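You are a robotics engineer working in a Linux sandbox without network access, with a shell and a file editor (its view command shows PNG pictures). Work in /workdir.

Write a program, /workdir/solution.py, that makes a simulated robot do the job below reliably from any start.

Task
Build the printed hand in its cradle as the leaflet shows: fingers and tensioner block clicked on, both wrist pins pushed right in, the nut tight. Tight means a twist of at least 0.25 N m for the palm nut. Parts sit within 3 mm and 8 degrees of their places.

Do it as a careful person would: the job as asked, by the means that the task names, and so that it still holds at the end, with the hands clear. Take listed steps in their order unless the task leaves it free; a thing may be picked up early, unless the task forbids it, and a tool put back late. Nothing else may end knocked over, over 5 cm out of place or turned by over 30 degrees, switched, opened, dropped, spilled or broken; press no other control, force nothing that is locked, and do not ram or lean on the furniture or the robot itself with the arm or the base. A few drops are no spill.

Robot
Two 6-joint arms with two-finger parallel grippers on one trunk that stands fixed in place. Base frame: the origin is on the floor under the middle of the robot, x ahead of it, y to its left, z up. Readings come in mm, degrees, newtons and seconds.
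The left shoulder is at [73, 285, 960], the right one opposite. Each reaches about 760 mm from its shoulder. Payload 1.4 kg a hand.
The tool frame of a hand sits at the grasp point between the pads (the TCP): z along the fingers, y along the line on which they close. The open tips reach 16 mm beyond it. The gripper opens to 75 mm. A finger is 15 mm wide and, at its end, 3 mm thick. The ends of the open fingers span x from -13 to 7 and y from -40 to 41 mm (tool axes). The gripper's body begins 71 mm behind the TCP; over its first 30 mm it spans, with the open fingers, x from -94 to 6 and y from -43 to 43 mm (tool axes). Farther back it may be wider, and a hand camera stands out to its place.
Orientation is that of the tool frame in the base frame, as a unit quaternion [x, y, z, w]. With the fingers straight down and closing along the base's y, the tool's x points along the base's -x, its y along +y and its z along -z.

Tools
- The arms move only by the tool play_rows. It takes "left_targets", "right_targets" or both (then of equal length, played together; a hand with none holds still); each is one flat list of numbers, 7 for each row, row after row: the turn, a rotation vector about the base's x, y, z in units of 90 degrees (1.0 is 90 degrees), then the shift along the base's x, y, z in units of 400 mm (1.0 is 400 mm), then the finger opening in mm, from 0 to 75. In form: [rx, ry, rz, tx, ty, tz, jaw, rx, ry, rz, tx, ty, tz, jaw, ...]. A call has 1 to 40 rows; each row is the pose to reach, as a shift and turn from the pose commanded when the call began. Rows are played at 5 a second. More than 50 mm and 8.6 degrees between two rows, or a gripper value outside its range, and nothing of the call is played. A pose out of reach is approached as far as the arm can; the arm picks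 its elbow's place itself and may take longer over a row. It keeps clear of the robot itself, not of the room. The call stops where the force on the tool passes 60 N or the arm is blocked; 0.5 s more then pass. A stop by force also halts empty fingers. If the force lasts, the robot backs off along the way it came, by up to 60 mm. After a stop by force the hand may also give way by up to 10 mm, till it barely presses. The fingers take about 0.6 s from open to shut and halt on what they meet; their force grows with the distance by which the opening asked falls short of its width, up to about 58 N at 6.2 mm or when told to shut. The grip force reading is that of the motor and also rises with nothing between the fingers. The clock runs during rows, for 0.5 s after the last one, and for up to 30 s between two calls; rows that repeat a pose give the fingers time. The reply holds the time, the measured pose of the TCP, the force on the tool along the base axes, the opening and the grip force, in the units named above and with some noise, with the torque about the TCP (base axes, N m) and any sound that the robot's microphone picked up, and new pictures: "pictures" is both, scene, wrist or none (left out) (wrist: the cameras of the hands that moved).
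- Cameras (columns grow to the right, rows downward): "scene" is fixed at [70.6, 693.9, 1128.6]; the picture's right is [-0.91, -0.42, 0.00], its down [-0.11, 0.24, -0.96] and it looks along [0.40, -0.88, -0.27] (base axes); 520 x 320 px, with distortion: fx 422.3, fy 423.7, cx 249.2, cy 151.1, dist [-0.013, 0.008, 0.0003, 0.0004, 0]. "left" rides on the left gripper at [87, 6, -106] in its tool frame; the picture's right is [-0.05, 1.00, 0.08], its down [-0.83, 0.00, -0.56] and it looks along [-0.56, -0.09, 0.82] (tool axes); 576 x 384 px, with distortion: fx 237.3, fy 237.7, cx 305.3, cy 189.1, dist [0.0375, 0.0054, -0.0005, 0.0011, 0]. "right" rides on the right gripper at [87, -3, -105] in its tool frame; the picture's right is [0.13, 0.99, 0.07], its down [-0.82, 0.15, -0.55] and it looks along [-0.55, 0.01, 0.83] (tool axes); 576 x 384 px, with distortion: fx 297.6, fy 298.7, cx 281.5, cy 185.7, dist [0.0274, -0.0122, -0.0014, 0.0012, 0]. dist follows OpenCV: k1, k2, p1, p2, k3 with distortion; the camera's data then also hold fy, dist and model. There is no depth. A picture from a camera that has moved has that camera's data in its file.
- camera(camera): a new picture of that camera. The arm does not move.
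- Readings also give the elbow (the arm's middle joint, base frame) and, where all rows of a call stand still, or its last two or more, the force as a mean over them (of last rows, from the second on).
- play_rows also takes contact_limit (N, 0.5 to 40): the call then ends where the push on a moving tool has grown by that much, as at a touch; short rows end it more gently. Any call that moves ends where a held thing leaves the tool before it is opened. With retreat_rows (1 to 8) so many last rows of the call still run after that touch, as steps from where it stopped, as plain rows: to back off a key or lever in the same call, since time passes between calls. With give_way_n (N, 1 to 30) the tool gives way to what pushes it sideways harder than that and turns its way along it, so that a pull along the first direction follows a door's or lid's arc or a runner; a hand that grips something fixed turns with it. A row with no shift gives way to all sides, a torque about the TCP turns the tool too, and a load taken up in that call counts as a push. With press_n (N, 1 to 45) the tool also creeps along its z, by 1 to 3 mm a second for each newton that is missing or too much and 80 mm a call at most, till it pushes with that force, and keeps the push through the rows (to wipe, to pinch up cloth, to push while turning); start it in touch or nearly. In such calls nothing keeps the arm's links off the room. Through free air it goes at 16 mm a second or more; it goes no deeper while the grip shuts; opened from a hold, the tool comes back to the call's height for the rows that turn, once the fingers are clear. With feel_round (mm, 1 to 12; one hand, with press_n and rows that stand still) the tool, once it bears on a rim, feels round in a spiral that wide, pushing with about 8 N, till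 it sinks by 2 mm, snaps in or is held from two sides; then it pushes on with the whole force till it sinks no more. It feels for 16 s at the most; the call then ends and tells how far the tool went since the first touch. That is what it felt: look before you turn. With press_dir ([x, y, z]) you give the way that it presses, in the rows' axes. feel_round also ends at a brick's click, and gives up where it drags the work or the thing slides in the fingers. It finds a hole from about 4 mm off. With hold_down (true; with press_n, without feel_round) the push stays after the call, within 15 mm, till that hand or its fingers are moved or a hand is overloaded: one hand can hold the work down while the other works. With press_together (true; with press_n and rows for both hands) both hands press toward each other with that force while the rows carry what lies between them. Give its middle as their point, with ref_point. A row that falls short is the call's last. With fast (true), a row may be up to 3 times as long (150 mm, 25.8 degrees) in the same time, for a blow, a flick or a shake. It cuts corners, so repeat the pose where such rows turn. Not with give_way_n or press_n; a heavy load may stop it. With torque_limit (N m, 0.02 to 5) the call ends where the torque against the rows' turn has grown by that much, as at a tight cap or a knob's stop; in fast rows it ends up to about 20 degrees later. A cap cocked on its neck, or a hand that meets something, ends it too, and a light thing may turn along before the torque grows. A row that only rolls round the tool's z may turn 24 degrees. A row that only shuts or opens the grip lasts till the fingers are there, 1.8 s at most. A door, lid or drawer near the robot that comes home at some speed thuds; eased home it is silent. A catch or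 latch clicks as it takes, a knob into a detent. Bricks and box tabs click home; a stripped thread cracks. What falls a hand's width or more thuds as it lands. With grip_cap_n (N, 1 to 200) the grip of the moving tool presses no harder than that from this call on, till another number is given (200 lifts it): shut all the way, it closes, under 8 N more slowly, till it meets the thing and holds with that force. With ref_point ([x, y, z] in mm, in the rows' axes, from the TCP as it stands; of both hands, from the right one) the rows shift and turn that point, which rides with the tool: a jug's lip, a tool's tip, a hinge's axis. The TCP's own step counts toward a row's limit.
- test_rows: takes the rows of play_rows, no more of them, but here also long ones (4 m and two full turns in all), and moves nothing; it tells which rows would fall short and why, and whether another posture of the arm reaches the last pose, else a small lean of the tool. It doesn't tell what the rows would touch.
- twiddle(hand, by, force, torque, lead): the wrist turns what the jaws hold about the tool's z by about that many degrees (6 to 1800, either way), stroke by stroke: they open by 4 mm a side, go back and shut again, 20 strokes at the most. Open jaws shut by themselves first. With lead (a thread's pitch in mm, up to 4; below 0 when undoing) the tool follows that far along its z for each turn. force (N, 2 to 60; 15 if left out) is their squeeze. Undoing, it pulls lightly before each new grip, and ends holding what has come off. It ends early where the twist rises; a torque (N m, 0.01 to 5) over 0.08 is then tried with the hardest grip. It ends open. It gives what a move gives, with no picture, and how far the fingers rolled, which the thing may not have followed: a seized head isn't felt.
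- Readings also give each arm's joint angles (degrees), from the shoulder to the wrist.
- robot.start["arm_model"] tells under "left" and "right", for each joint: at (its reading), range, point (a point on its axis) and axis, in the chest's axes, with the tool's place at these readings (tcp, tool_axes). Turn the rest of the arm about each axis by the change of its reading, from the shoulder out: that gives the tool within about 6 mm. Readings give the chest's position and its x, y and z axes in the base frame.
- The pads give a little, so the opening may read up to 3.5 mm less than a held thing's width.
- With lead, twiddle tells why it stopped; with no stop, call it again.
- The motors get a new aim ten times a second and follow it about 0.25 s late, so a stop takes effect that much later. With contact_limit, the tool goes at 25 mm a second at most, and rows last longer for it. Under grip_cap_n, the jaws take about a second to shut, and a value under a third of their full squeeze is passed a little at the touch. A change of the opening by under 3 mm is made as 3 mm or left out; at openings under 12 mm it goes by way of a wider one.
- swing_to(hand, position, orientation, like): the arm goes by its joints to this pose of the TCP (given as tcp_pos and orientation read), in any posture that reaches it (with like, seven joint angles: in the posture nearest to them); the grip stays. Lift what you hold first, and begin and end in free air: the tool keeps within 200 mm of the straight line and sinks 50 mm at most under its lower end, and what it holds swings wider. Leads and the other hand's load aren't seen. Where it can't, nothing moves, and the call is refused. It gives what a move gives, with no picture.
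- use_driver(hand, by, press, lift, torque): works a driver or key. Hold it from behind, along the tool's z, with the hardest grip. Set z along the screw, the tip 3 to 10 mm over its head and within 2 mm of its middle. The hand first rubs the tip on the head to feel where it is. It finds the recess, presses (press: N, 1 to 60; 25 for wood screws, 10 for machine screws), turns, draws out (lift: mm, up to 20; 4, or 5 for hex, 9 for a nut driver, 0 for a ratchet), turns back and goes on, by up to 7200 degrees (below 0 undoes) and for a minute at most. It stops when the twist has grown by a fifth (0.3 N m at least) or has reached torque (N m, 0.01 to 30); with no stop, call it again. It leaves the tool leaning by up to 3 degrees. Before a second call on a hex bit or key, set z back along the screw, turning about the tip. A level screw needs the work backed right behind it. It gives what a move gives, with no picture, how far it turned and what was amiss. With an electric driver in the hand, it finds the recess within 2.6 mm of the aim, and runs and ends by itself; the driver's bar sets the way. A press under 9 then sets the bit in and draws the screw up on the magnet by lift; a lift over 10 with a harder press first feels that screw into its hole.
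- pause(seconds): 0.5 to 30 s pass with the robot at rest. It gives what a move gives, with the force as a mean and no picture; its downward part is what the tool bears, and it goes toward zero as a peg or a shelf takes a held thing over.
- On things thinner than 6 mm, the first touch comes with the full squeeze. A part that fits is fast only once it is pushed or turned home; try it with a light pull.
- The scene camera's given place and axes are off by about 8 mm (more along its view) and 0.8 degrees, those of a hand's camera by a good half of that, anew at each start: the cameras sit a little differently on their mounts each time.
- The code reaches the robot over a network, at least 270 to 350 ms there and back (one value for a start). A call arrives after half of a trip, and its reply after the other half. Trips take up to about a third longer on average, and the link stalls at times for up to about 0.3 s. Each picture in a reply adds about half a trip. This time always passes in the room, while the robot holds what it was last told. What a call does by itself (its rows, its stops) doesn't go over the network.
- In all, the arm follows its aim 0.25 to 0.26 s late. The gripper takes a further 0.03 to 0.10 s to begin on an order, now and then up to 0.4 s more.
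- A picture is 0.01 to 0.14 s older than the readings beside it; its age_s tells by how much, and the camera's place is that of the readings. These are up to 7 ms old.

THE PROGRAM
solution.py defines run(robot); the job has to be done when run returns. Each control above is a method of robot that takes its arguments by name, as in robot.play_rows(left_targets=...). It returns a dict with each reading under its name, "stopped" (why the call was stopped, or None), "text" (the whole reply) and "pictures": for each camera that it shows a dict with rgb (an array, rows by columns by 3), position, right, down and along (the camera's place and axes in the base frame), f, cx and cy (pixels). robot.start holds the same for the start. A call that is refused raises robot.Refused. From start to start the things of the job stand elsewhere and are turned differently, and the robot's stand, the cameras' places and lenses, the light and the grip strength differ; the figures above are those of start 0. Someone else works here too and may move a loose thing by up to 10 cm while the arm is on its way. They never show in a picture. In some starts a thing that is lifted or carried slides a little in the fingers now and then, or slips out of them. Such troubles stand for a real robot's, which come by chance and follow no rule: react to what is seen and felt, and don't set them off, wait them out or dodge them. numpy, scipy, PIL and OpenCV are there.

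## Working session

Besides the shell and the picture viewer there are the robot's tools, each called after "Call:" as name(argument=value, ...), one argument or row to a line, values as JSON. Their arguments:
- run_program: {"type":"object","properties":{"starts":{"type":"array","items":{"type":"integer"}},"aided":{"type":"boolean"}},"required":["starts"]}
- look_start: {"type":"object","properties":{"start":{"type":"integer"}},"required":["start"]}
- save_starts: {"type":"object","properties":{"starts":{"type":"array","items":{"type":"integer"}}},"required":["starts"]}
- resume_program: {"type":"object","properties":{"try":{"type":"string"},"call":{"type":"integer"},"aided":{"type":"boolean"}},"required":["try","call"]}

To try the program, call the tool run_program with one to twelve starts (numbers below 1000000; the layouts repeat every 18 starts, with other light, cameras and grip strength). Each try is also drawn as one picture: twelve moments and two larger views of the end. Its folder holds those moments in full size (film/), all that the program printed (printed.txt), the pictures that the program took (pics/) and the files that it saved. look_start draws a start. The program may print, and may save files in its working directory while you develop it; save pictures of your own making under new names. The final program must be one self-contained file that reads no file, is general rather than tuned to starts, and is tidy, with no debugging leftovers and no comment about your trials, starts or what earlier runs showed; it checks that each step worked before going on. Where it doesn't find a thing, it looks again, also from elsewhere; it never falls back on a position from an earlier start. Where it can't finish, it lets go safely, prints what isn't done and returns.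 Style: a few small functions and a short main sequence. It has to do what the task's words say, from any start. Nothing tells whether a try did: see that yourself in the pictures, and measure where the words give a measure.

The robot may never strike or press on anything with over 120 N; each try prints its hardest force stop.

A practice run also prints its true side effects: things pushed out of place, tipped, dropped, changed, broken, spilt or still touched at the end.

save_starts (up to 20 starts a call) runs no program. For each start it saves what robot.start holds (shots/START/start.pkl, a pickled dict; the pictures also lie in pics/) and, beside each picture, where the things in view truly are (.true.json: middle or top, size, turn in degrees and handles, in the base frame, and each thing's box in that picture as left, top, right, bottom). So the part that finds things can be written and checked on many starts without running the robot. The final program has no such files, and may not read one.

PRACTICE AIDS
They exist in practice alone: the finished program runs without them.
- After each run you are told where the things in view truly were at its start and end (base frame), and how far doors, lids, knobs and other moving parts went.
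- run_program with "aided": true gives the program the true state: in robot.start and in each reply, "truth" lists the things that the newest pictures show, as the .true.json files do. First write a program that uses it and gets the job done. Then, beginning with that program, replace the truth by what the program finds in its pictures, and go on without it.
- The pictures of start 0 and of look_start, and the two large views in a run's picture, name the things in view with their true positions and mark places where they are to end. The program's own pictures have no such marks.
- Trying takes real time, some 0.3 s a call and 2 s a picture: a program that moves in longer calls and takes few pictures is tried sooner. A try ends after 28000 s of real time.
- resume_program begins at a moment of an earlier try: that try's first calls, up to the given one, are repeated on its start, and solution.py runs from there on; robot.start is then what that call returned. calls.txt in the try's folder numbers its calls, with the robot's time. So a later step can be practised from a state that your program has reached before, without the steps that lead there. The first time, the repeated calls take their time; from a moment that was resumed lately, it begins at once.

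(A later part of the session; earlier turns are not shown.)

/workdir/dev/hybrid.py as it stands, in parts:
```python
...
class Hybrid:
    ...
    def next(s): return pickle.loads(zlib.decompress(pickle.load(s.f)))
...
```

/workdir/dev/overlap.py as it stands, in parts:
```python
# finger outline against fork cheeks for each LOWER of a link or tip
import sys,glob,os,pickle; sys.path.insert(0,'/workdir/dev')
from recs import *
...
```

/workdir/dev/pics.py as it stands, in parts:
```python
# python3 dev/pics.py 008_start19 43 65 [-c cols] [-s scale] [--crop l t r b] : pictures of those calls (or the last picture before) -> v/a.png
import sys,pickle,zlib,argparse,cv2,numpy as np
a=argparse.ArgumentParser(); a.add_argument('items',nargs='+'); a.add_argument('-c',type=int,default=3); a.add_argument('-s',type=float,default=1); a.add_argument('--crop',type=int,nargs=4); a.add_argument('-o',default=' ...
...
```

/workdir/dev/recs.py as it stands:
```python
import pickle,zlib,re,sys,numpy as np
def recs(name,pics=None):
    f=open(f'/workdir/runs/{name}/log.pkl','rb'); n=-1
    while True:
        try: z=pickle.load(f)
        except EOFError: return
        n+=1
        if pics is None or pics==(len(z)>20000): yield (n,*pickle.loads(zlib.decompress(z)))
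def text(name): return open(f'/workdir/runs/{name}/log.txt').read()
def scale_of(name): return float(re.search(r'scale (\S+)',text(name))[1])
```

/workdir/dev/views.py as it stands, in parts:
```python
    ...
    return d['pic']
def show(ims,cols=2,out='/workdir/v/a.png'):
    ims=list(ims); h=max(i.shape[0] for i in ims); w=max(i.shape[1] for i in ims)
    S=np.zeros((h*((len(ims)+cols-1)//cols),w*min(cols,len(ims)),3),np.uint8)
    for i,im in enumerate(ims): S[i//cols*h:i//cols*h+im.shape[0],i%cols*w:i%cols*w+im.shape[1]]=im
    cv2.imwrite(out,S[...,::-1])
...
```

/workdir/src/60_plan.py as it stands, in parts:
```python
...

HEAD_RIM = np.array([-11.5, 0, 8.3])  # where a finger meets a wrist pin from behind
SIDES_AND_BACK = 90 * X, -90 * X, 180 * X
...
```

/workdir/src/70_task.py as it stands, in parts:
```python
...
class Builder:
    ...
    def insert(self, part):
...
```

```bash
cd /workdir; cat dev/hybrid.py; cat dev/build.sh; cat /tmp/only.py
```

```text
class Stop(BaseException): pass
class Hybrid:
    def __init__(s, robot, name, last):
        s.robot, s.Refused, s.f, s.n, s.last, s.live = robot, robot.Refused, open(f'/workdir/runs/{name}/log.pkl', 'rb'), 0, last, False
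        s.start = s.next()[2]
    def next(s): return pickle.loads(zlib.decompress(pickle.load(s.f)))
    def __getattr__(s, name):
        def call(**kw):
            if s.live: return getattr(s.robot, name)(**kw)
            s.n += 1
            if s.n > s.last: s.live = True; raise Stop()
            nm, k, r = s.next(); assert nm == name
            return r
        return call
_run0, _runlog = _run, run
def _run(robot):
    try: _run0(robot)
    except Stop: print('LIVE'); experiment(B)
def run(robot): _runlog(Hybrid(robot, *RESUME))
def snap(b, arm, *words):
    arm.photograph(); print('   PIC', LOG.n, [(t['name'][:9], *map(int, t['centre']), int(t['yaw']), t.get('tilt')) for t in LOG.truth if any(w in t['name'] for w in words) and norm(t['centre'] - arm.tool()[:3, 3]) < 110])
#!/bin/bash
cd /workdir; cat src/[0-9]*.py > solution.py
for f in "$@"; do if [ $f = dev ]; then cat dev/harness.py >> solution.py; else cat $f >> solution.py; fi; done
python3 -m py_compile solution.py
ONLY=('palm','cuff','wrist','block')
```

```bash
cd /workdir && for f in runs/02[0-2]_start*/log.txt; do awk -v f=$f '/LOWER tensioner/{on=1; s=s" L"} on&&/press [0-9]/{s=s" "$3} /RESULT tensioner/{on=0; r=1} r&&/GAUGE/&&g<2{s=s" G"$6; g++} END{if(s) print f, s}' $f; done; ls runs | sed 's/_start.*//' | sort | uniq -c | tr '\n' ' '
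```

```text
runs/020_start20/log.txt  L
runs/020_start24/log.txt  L
runs/020_start27/log.txt  L 12 22 32
runs/020_start28/log.txt  L L 12 22 32 42 52 60
runs/020_start29/log.txt  L L 12 22 32 42 52
runs/020_start30/log.txt  L L L L L L L L L L L L L 12
runs/020_start31/log.txt  L L
runs/020_start33/log.txt  L 12 22 32 42
runs/020_start34/log.txt  L 12 22
runs/020_start35/log.txt  L L 12 22
runs/021_start38/log.txt  L 12 22 32
runs/021_start39/log.txt  L L L L L L L L L
runs/021_start45/log.txt  L 12
runs/021_start51/log.txt  L 12 22
runs/022_start39/log.txt  L 12 G4.9
runs/022_start45/log.txt  L 12 G2.7 G2.4
runs/022_start48/log.txt  L 12 G7.7 G-4.9
runs/022_start50/log.txt  L 12 22 32 43 54 G1.5 G12.0
runs/022_start51/log.txt  L 12 22 G-0.4 G1.3
      1 002       1 003       2 004       2 005       2 006      12 007       2 008       2 009       2 010       1 011       3 012       1 013       1 014       4 015       1 016       1 017       1 018      12 019      12 020       6 021      12 022 
```

```bash
cd /workdir && grep -H GAUGE runs/022_start*/log.txt | sed 's/runs.022_start//; s/.log.txt: *//; s/GAUGE //; s/ wrist pin//; s/lat.*rot [0-9.]* //; s/cuff \[[^]]*\]//' | cut -c1-140
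```

```text
39#1494 first 1.1 e=0.39 c=0.94 [-3.6 -1.5 0.3 -1.1 0.3 -0.8]  | true [1.7 0.3 0.3] 46 95
39#1500 second 2.1 e=0.48 c=0.96 [2.0 -4.7 -1.4 -2.1 -0.9 -0.5]  | true [1.4 -0.0 0.4] 90 96
39#1506 second 0.1 e=0.34 c=1.00 [2.0 -7.1 -0.3 -0.1 -0.5 -0.5]  | true [0.9 0.3 0.4] 74 95
39#1512 first 2.6 e=0.50 c=0.95 [4.9 -7.5 -3.0 -2.6 0.0 -1.3]  | true [-0.5 0.3 0.6] 146 97
39#1518 first 0.4 e=0.39 c=0.98 [2.7 -4.9 -2.1 -0.4 0.4 -0.6]  | true [0.5 0.7 0.0] 151 96
39#1526 second 1.3 e=0.41 c=0.99 [1.8 -12.6 2.1 -1.3 1.1 -1.5]  | true [-1.8 0.9 1.0] 23 96
39#1532 second -0.0 e=0.32 c=1.00 [-1.8 -8.8 1.0 0.0 -0.5 -0.4]  | true [-0.2 0.3 0.1] 22 96
39#1538 first 1.1 e=0.48 c=0.96 [-1.0 -15.1 2.9 -1.1 -0.2 0.5]  | true [0.1 -0.1 -1.5] 150 97
39#1608 first 4.9 e=0.61 c=0.98 [1.3 -15.4 1.2 -4.9 0.4 -1.2]  | true [0.9 0.6 -0.8] 136 103
45#1528 first -0.2 e=0.48 c=0.99 [0.8 -14.3 4.8 0.2 -2.3 -2.0]  | true [-3.2 -0.9 0.6] -23 96
45#1534 second 2.8 e=0.33 c=0.97 [0.7 -6.2 -0.9 -2.8 -2.2 0.7]  | true [1.8 0.7 -2.4] -104 97
45#1540 second 1.3 e=0.25 c=1.00 [1.0 -2.7 0.1 -1.3 -0.2 -1.0]  | true [-0.5 0.5 0.7] -118 96
45#1546 first 0.9 e=0.47 c=0.99 [-1.0 -13.4 6.0 -0.9 -2.2 -0.4]  | true [-2.9 0.1 -1.6] -24 96
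45#1552 second 0.8 e=0.28 c=1.00 [0.2 -6.3 -1.7 -0.8 -1.3 0.3]  | true [1.1 1.0 -0.9] -118 96
45#1590 first 2.7 e=0.20 c=1.00 [0.5 -13.2 0.2 -2.7 3.2 -5.5]  | true [17.1 -37.0 -12.7] -90 90
45#1596 first 2.4 e=0.24 c=0.99 [-0.4 -14.4 3.6 -2.4 3.1 -6.9]  | true [16.8 -37.4 -11.2] -90 90
45#1602 second -3.7 e=0.29 c=0.99 [-0.3 -9.8 0.3 3.7 -3.3 -3.2]  | true [3.0 69.2 -14.6] 48 90
45#1610 first inf e=0.15 c=0.99 [0.0 -13.0 0.0 -6.8 0.0 -1.6]  | true [14.3 -33.0 -16.4] -90 90
45#1694 second 5.5 e=0.22 c=0.94 [-0.5 -13.7 3.1 -5.5 -3.8 -4.7]  | true [2.3 59.2 -13.2] 48 90
45#1746 first inf e=0.13 c=1.00 [0.0 -13.0 -0.0 -6.8 0.0 -1.6]  | true [-0.0 76.5 0.3] 177 96
45#1804 second 6.5 e=0.25 c=1.00 [-0.3 -9.4 -1.4 -6.5 -2.9 -3.0]  | true [2.9 -4.1 1.4] 178 96
48#1308 first 2.5 e=0.45 c=0.99 [2.0 -6.2 1.3 -2.5 -1.6 -2.0]  | true [-1.6 0.0 0.1] 160 97
48#1314 first -0.5 e=0.40 c=0.99 [2.8 -4.6 0.4 0.5 -2.9 -2.5]  | true [-2.2 -0.3 0.7] 163 96
48#1319 second 0.9 e=0.47 c=0.99 [3.4 -11.2 0.5 -0.9 0.5 -1.0]  | true [0.2 0.3 -1.2] 126 95
48#1371 first 7.7 e=0.58 c=0.99 [1.1 -12.7 3.1 -7.7 0.5 -0.6]  | true [1.1 0.7 -2.1] 134 102
48#1455 second -4.9 e=0.29 c=1.00 [-0.0 -9.4 3.0 4.9 -2.7 -3.4]  | true [-10.4 50.7 -11.7] 113 180
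48#1462 first 2.0 e=0.32 c=0.96 [0.9 -3.6 3.9 -2.0 2.0 2.0]  | true [3.5 1.9 -3.3] 179 95
48#1468 first 0.9 e=0.34 c=0.95 [0.6 -5.9 2.2 -0.9 2.3 2.2]  | true [3.7 2.0 -3.5] 178 95
48#1478 second -5.2 e=0.31 c=1.00 [-0.1 -8.2 0.5 5.2 -3.2 -3.7]  | true [-18.9 48.2 -11.3] 113 180
50#1174 first 2.9 e=0.43 c=0.99 [0.3 -9.6 -1.6 -2.9 0.6 0.3]  | true [0.1 -0.6 -1.5] -28 97
50#1180 first 0.3 e=0.31 c=0.91 [0.6 -7.8 2.9 -0.3 -0.3 1.0]  | true [-0.7 -0.9 -2.2] -24 96
50#1186 second -0.0 e=0.47 c=1.00 [3.1 -14.6 1.7 0.0 2.9 -2.1]  | true [-3.4 0.9 1.0] -158 96
50#1239 first 1.5 e=0.23 c=0.88 [-0.4 -8.4 -0.0 -1.5 -2.3 1.5]  | true [-18.0 -49.2 -21.0] -15 90
50#1245 first 12.0 e=0.23 c=0.89 [0.2 -11.9 0.0 -12.0 -1.8 2.3]  | true [-17.5 -38.8 -21.9] -15 90
50#1320 second inf e=0.11 c=0.99 [0.0 -13.0 0.0 -6.8 -0.0 -1.6]  | true [5.3 53.7 -17.6] 89 90
50#1402 first 3.2 e=0.49 c=0.88 [-0.8 -7.5 -1.6 -3.2 1.9 1.1]  | true [1.4 -0.2 -2.4] 180 96
50#1408 first 1.3 e=0.31 c=0.87 [-2.2 -8.6 0.6 -1.3 0.8 -0.2]  | true [1.0 -0.4 -1.4] 179 96
50#1416 second 0.7 e=0.48 c=1.00 [0.5 -13.5 -3.5 -0.7 0.2 1.4]  | true [-0.5 -0.7 -2.5] 22 96
50#1422 first 2.1 e=0.33 c=0.87 [-1.9 -7.9 -1.2 -2.1 2.6 2.2]  | true [2.9 0.2 -3.7] 179 96
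50#1428 first -1.5 e=0.30 c=0.90 [-0.4 -6.2 1.0 1.5 -1.1 -3.4]  | true [-1.3 -1.5 1.9] -179 95
50#1434 second 0.8 e=0.41 c=1.00 [-2.5 -5.5 4.7 -0.8 1.8 -2.4]  | true [-2.3 0.2 1.5] 22 96
51#1359 first 2.2 e=0.37 c=0.97 [-1.1 -13.2 0.4 -2.2 -5.0 2.5]  | true [-4.5 0.7 -4.2] -159 97
51#1365 first -0.7 e=0.46 c=0.94 [0.5 -13.7 1.6 0.7 -5.0 2.0]  | true [-4.6 0.4 -3.8] -161 96
51#1372 second 0.8 e=0.42 c=1.00 [1.6 -7.2 -2.9 -0.8 -1.1 -0.4]  | true [1.0 0.2 -0.9] -89 95
51#1431 first -0.4 e=0.30 c=0.78 [-1.3 -8.4 1.4 0.4 0.0 -2.9]  | true [0.7 -0.1 1.2] -161 96
51#1438 second 1.3 e=0.34 c=1.00 [2.0 -7.6 -1.3 -1.3 -1.0 -1.0]  | true [0.9 0.4 -0.5] -47 96
51#1444 second -0.3 e=0.41 c=1.00 [1.4 -8.9 -1.3 0.3 -0.9 -1.3]  | true [0.8 0.5 -0.1] -20 96
51#1452 first 2.9 e=0.40 c=0.98 [0.5 -12.7 0.5 -2.9 -4.4 2.5]  | true [-3.7 0.6 -4.4] -158 97
51#1458 first -0.5 e=0.41 c=0.96 [-1.8 -12.6 2.1 0.5 0.8 -1.3]  | true [1.6 -0.4 -0.4] -161 96
51#1464 second 1.4 e=0.28 c=1.00 [1.1 -7.2 -0.5 -1.4 -1.0 -2.7]  | true [-0.2 1.4 1.3] -19 97
51#1470 second -0.4 e=0.37 c=1.00 [0.9 -9.4 -0.3 0.4 -2.4 -0.6]  | true [2.0 0.4 -0.8] -18 96
51#1478 first -0.2 e=0.43 c=0.93 [-0.9 -9.2 0.9 0.2 -0.8 -3.3]  | true [-0.1 -0.9 1.6] -162 96
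```

```bash
cd /workdir && cat dev/pics.py | head -20; cat > /tmp/g.py <<'EOF'
import sys,cv2; sys.path.insert(0,'/workdir/dev')
from recs import *
want={'022_start45':(1528,1534,1590,1602),'022_start48':(1314,1319,1455),'022_start50':(1174,1239,1186),'022_start51':(1452,1464)}
ims=[]
for name,ns in want.items():
    for n,nm,kw,r in recs(name,True):
        if n in ns:
            p=next(iter(r['pictures'].values())); im=p['rgb'][70:270,190:390].astype(np.uint8); im=cv2.resize(im,None,fx=1.5,fy=1.5,interpolation=cv2.INTER_CUBIC).copy(); cv2.putText(im,name[-2:]+':%d'%n,(2,14),0,.5,(255,0,0)); ims.append(im)
cv2.imwrite('/workdir/v/a.png',np.vstack([np.hstack(ims[i:i+4]) for i in (0,4,8)])[...,::-1])
EOF
python3 /tmp/g.py
```

```text
# python3 dev/pics.py 008_start19 43 65 [-c cols] [-s scale] [--crop l t r b] : pictures of those calls (or the last picture before) -> v/a.png
import sys,pickle,zlib,argparse,cv2,numpy as np
a=argparse.ArgumentParser(); a.add_argument('items',nargs='+'); a.add_argument('-c',type=int,default=3); a.add_argument('-s',type=float,default=1); a.add_argument('--crop',type=int,nargs=4); a.add_argument('-o',default='v/a.png'); a=a.parse_args()
ims=[]; P={}
for it in a.items:
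    if '_' in it:
        P={}; f=open(f'/workdir/runs/{it}/log.pkl','rb'); n=0
        while True:
            try: z=pickle.load(f)
            except EOFError: break
            if len(z)>20000: P[n]=z
            n+=1
        continue
    lo,_,hi=it.partition('-')
    for n in ([k for k in P if int(lo)<=k<=int(hi)] if hi else [max(k for k in P if k<=int(lo))]):
        for cam,d in pickle.loads(zlib.decompress(P[n]))[2]['pictures'].items():
            im=np.array(d['rgb'],np.uint8)
            if a.crop: im=im[a.crop[1]:a.crop[3],a.crop[0]:a.crop[2]]
            im=cv2.resize(im,None,fx=a.s,fy=a.s,interpolation=cv2.INTER_CUBIC if a.s>1 else cv2.INTER_AREA)
            cv2.putText(im,f'{n}{cam[0]}',(2,12),0,.45,(255,0,0),1); ims.append(im)
```

View /workdir/v/a.png

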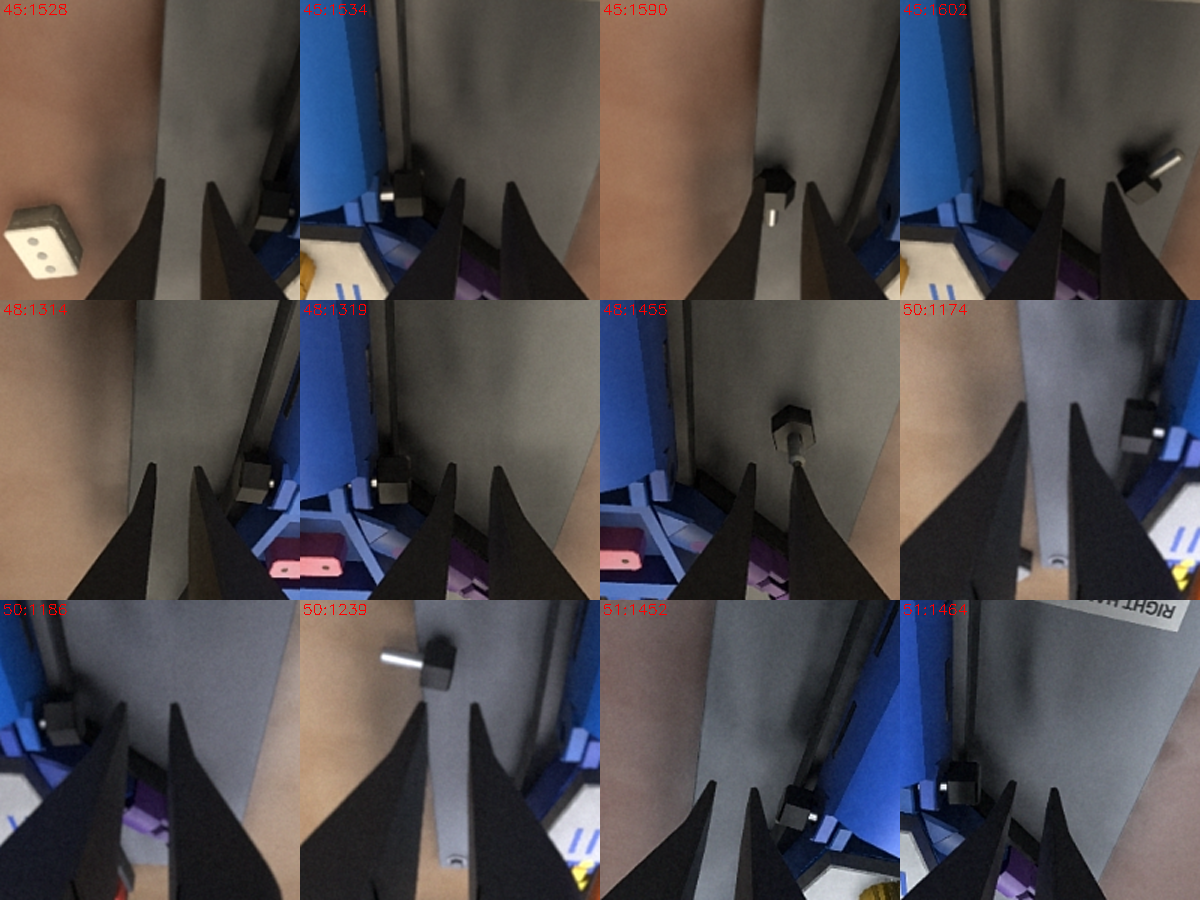

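```bash
cd /workdir && python3 dev/pics.py 022_start39 1603 022_start48 1366 022_start45 1565 022_start50 1208 022_start51 1426 022_start45 1585 -c 2 -s 1
```

```text
6 (1152, 1152, 3)
```

View /workdir/v/a.png

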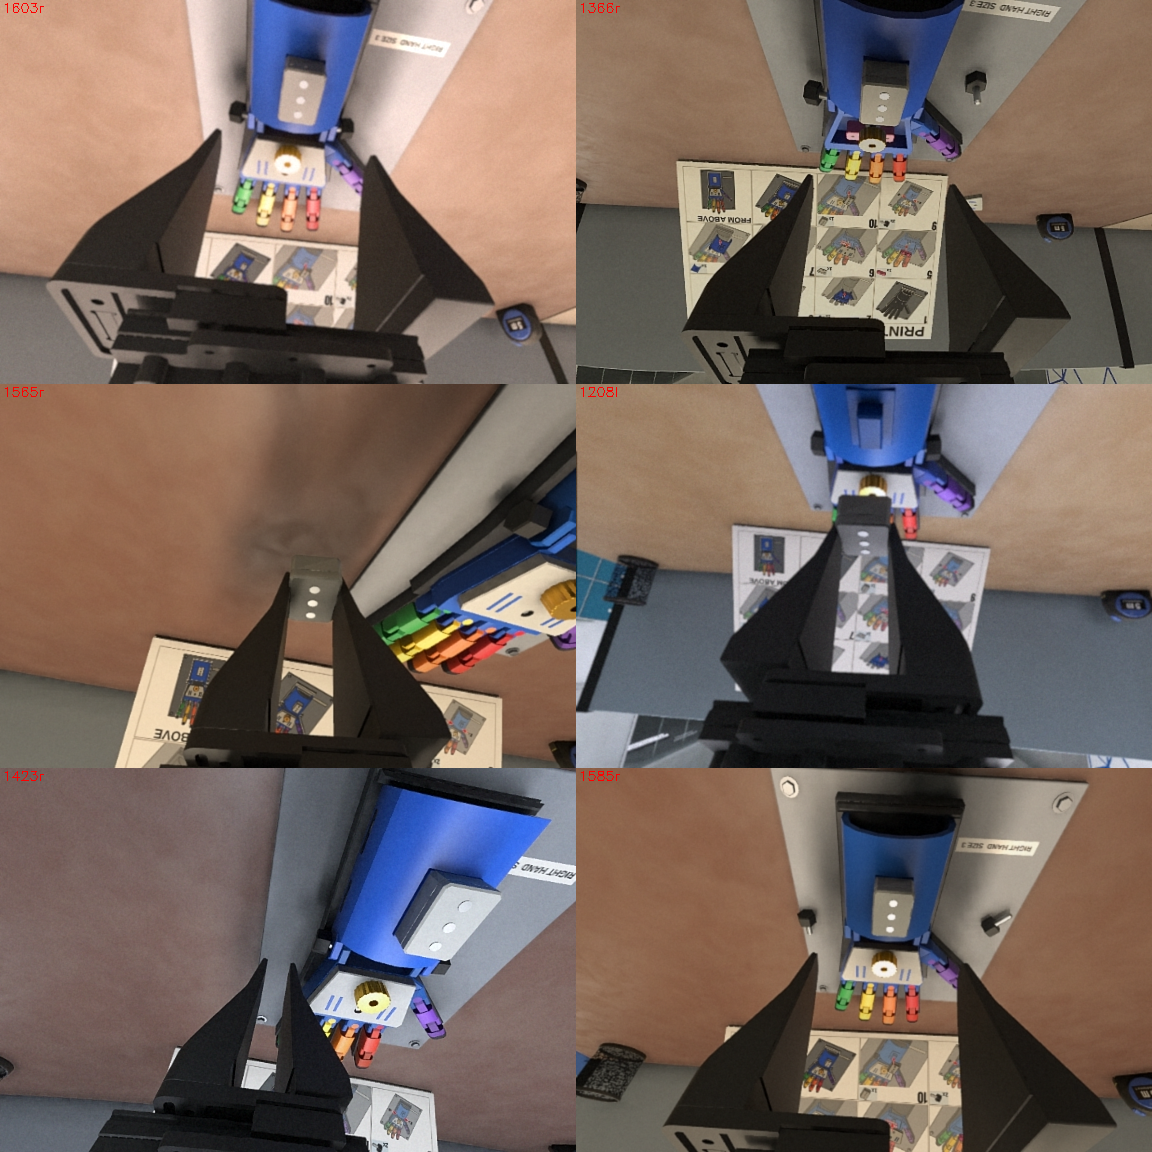

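```bash
cd /workdir && cat dev/ed.py; sed -n '/def agreement/,/def unexplained/p' src/30_picture.py; sed -n '/^def pose/,/^def inv/p;/^def near/,/^$/p;/^def shifted/,/^$/p' src/10_geometry.py
```

```text
def edit(path,*pairs):
    path='/workdir/'+path; s=open(path).read()
    for old,new in pairs:
        if isinstance(old,tuple):
            a=s.index(old[0]); b=s.index(old[1],a) if old[1] else len(s); s=s[:a]+new+s[b:]
        else:
            assert s.count(old)==1,(path,old,s.count(old)); s=s.replace(old,new)
    open(path,'w').write(s)
    def agreement(self, shape, poses, index, blur):
        """How well the given edge points lie on edges of like direction, for many poses."""
        points, tangents, scores = shape.points[index].T, shape.tangents[index].T, []
        ends = np.float32(np.insert([[points], [points + tangents]], 3, 1, axis=2))
        for batch in np.array_split(np.float32(self.K @ np.asarray(poses)[:, :3]), len(poses) // 200 + 1):
            seen = batch @ ends
            column, row = np.moveaxis(seen[:, :, :2], 2, 0) / np.maximum(seen[:, :, 2], 1)
            u, v = column[1] - column[0], row[1] - row[0]
            found = cv2.remap(self.grain(blur), column[0], row[0], cv2.INTER_LINEAR)
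            scores.append(((found[..., 0] * (v * v - u * u) - found[..., 1] * (2 * u * v)) / (u * u + v * v + 1e-9)).mean(1))
        return np.concatenate(scores) / 10000

    def unexplained(self, shape, T, centre, count=72):
def pose(turn=(0, 0, 0), shift=(0, 0, 0)):
    T = np.eye(4)
    T[:3, :3] = cv2.Rodrigues(np.radians(np.array(turn, float)))[0]
    T[:3, 3] = shift
    return T


def at(x=0.0, y=0.0, z=0.0, yaw=0.0):
    return pose((0, 0, yaw), (x, y, z))


def moved(T, points):
    return np.asarray(points) @ T[:3, :3].T + T[:3, 3]


def twist(T):
    """The six numbers (turn, shift) of a pose."""
    return np.r_[np.degrees(cv2.Rodrigues(T[:3, :3])[0].ravel()), T[:3, 3]]


def untwist(x):
    return pose(x[:3], x[3:6])


def near(A, B, shift, turn):
def near(A, B, shift, turn):
    difference = twist(inv(A) @ B)
    difference = twist(inv(A) @ B)
    return norm(difference[3:]) < shift and norm(difference[:3]) < turn
    return norm(difference[3:]) < shift and norm(difference[:3]) < turn



def yaw_of(T):
    return np.degrees(np.arctan2(T[1, 0], T[0, 0]))


def unit(v):
    return v / np.maximum(norm(v, axis=-1, keepdims=True), 1e-9)


def ramp(value, zero, one):
    return np.clip((value - zero) / (one - zero), 0, 1)


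def shifted(T, *steps):
def shifted(T, *steps):
    """The pose T moved to each point of a grid."""
    """The pose T moved to each point of a grid."""
    shifts = np.array(list(itertools.product(*steps)))
    shifts = np.array(list(itertools.product(*steps)))
    poses = np.tile(T, (len(shifts), 1, 1))
    poses = np.tile(T, (len(shifts), 1, 1))
    poses[:, :len(steps), 3] += shifts
    poses[:, :len(steps), 3] += shifts
    return poses
    return poses



def around(reach, step):
    return np.arange(-round(reach / step), round(reach / step) + 1) * step


# ---------------------------------------------------------------- solids

def prism(outline, low, high, axis=2):
    """Corners of an outline that is drawn out along one axis."""
    outline = np.array(outline, float)
    return np.vstack([np.insert(outline, axis, level, axis=1) for level in (low, high)])


def box(x0, x1, y0, y1, z0, z1):
    return prism([(x0, y0), (x1, y0), (x1, y1), (x0, y1)], z0, z1)


def circle(a, b, radius, corners=16):
    angle = np.arange(corners) * 2 * np.pi / corners
    return np.c_[a + radius * np.cos(angle), b + radius * np.sin(angle)]


def mirrored(outline, axis):
    outline = np.array(outline, float)
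    return np.vstack([outline, outline * np.where(np.arange(outline.shape[1]) == axis, -1, 1)])


class Shape:
    """A union of convex solids, each with its corners and paint, and points along its edges."""

    def __init__(self, solids, spacing=1.2):
        self.solids = [corners for corners, _ in solids]
        self.paints = np.array([paint for _, paint in solids])
        self.corners = np.vstack(self.solids)
        hulls = [ConvexHull(corners) for corners in self.solids]
        planes = [np.unique(hull.equations.round(5), axis=0) for hull in hulls]
        self.planes = np.vstack(planes)
        self.first_plane = np.cumsum([0] + [len(p) for p in planes[:-1]])
        rows, first = [], 0
        for number, hull in enumerate(hulls):
            for face, corner in np.argwhere(hull.neighbors > np.arange(len(hull.neighbors))[:, None]):
                normals = hull.equations[[face, hull.neighbors[face, corner]], :3]
                a, b = np.delete(hull.simplices[face], corner) + first
                length = norm(self.corners[a] - self.corners[b])
                if normals[0] @ normals[1] < 0.995 and length > 0.4:
                    count = max(1, round(length / spacing))
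                    rows += [(a, b, number, (i + 0.5) / count, length / count / spacing, *normals.ravel())
                             for i in range(count)]
            first += len(hull.points)
        rows = np.array(rows)
        self._keep(rows)
        self._keep(rows[self._exposed()])
        self.middle = (self.corners.min(0) + self.corners.max(0)) / 2
        self.radius = norm(self.corners - self.middle, axis=1).max()
        self.skin, self.skin_paints = self._scatter(hulls)

    def _scatter(self, hulls, count=400):
        """Points all over the surface, and their paints."""
        triangles = np.vstack([hull.points[hull.simplices] for hull in hulls])
        paints = np.repeat(self.paints, [len(hull.simplices) for hull in hulls])
        areas = norm(np.cross(triangles[:, 1] - triangles[:, 0], triangles[:, 2] - triangles[:, 0]), axis=1)
        random = np.random.default_rng(0)
        chosen = random.choice(len(areas), count, p=areas / areas.sum())
        points = np.einsum('ni,nij->nj', random.dirichlet([2, 2, 2], count), triangles[chosen])
        outside = (self.depths(points) < 0.2).sum(1) == 1
        return points[outside], paints[chosen][outside]

    def _keep(self, rows):
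        self.rows = rows
        a, b = self.corners[rows[:, :2].T.astype(int)]
        self.points, self.tangents = a + (b - a) * rows[:, 3:4], unit(b - a)
        self.owner, self.share = rows[:, 2].astype(int), np.minimum(rows[:, 4], 1)
        self.normals = rows[:, 5:].reshape(-1, 2, 3)

    def _exposed(self):
        """Edges that are neither buried in another solid nor flush with one of the same paint."""
        alike = self.paints[self.owner][:, None] == self.paints
        alike[np.arange(len(alike)), self.owner] = False
        keep = self.depths(self.points).min(1) > -0.05
        for face, other in (self.normals.transpose(1, 0, 2), self.normals.transpose(1, 0, 2)[::-1]):
            onward = self.points + 0.3 * unit(other - face * (face * other).sum(1, keepdims=True))
            below, above = self.depths(onward - 0.15 * face), self.depths(onward + 0.15 * face)
            keep &= ~(((below < 0) & alike).any(1) & (above.min(1) > 0))
        return keep

    def _along_normals(self, vectors):
        return (np.float32(vectors)[:, None] @ self.planes[:, :3].T.astype(np.float32, 'C'))[:, 0]

    def depths(self, points):
        """About how far each point lies outside each solid."""
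        return np.maximum.reduceat(self._along_normals(points) + np.float32(self.planes[:, 3]), self.first_plane, axis=1)

    def _crossings(self, eye, points, margin):
        """How far along the lines from eye to the points each plane is passed inwards, and the shape is met."""
        rate = self._along_normals(points - eye) + np.float32(1e-9)
        crossing = (margin - self.planes[:, :3] @ eye - self.planes[:, 3]).astype(np.float32) / rate
        inwards = np.where(rate < 0, crossing, 0)
        enter = np.maximum.reduceat(inwards, self.first_plane, axis=1)
        leave = np.minimum.reduceat(np.where(rate > 0, crossing, 1), self.first_plane, axis=1)
        return inwards, np.where(enter < leave, enter, 1).min(1)

    def hides(self, eye, points, margin=-0.08):
        """Which points lie behind the shape, seen from eye."""
        return self._crossings(eye, points, margin)[1] < 1

    def looks(self, eye, points):
        """What shows on the lines from eye to the points: a column for each paint, and the facing of the part's own."""
        inwards, first = self._crossings(eye, points, 0)
        plane = (inwards == first[:, None]).argmax(1)
        paint = np.where(first < 1, self.paints[np.searchsorted(self.first_plane, plane, 'right') - 1], '')
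        return paint[:, None] == np.unique(self.paints), self.planes[plane, :3] * (paint == 'own')[:, None]

    def edges(self, eye, most=5000):
        """Numbers of the edge points that show from eye."""
        facing = np.einsum('nij,nj->ni', self.normals, eye - self.points) > 0
        sharp = (self.normals[:, 0] * self.normals[:, 1]).sum(1) < 0.8
        index = np.flatnonzero((facing[:, 0] != facing[:, 1]) | (sharp & facing[:, 0]))
        index = index[::len(index) // most + 1]
        return index[~self.hides(eye, self.points[index])]
```

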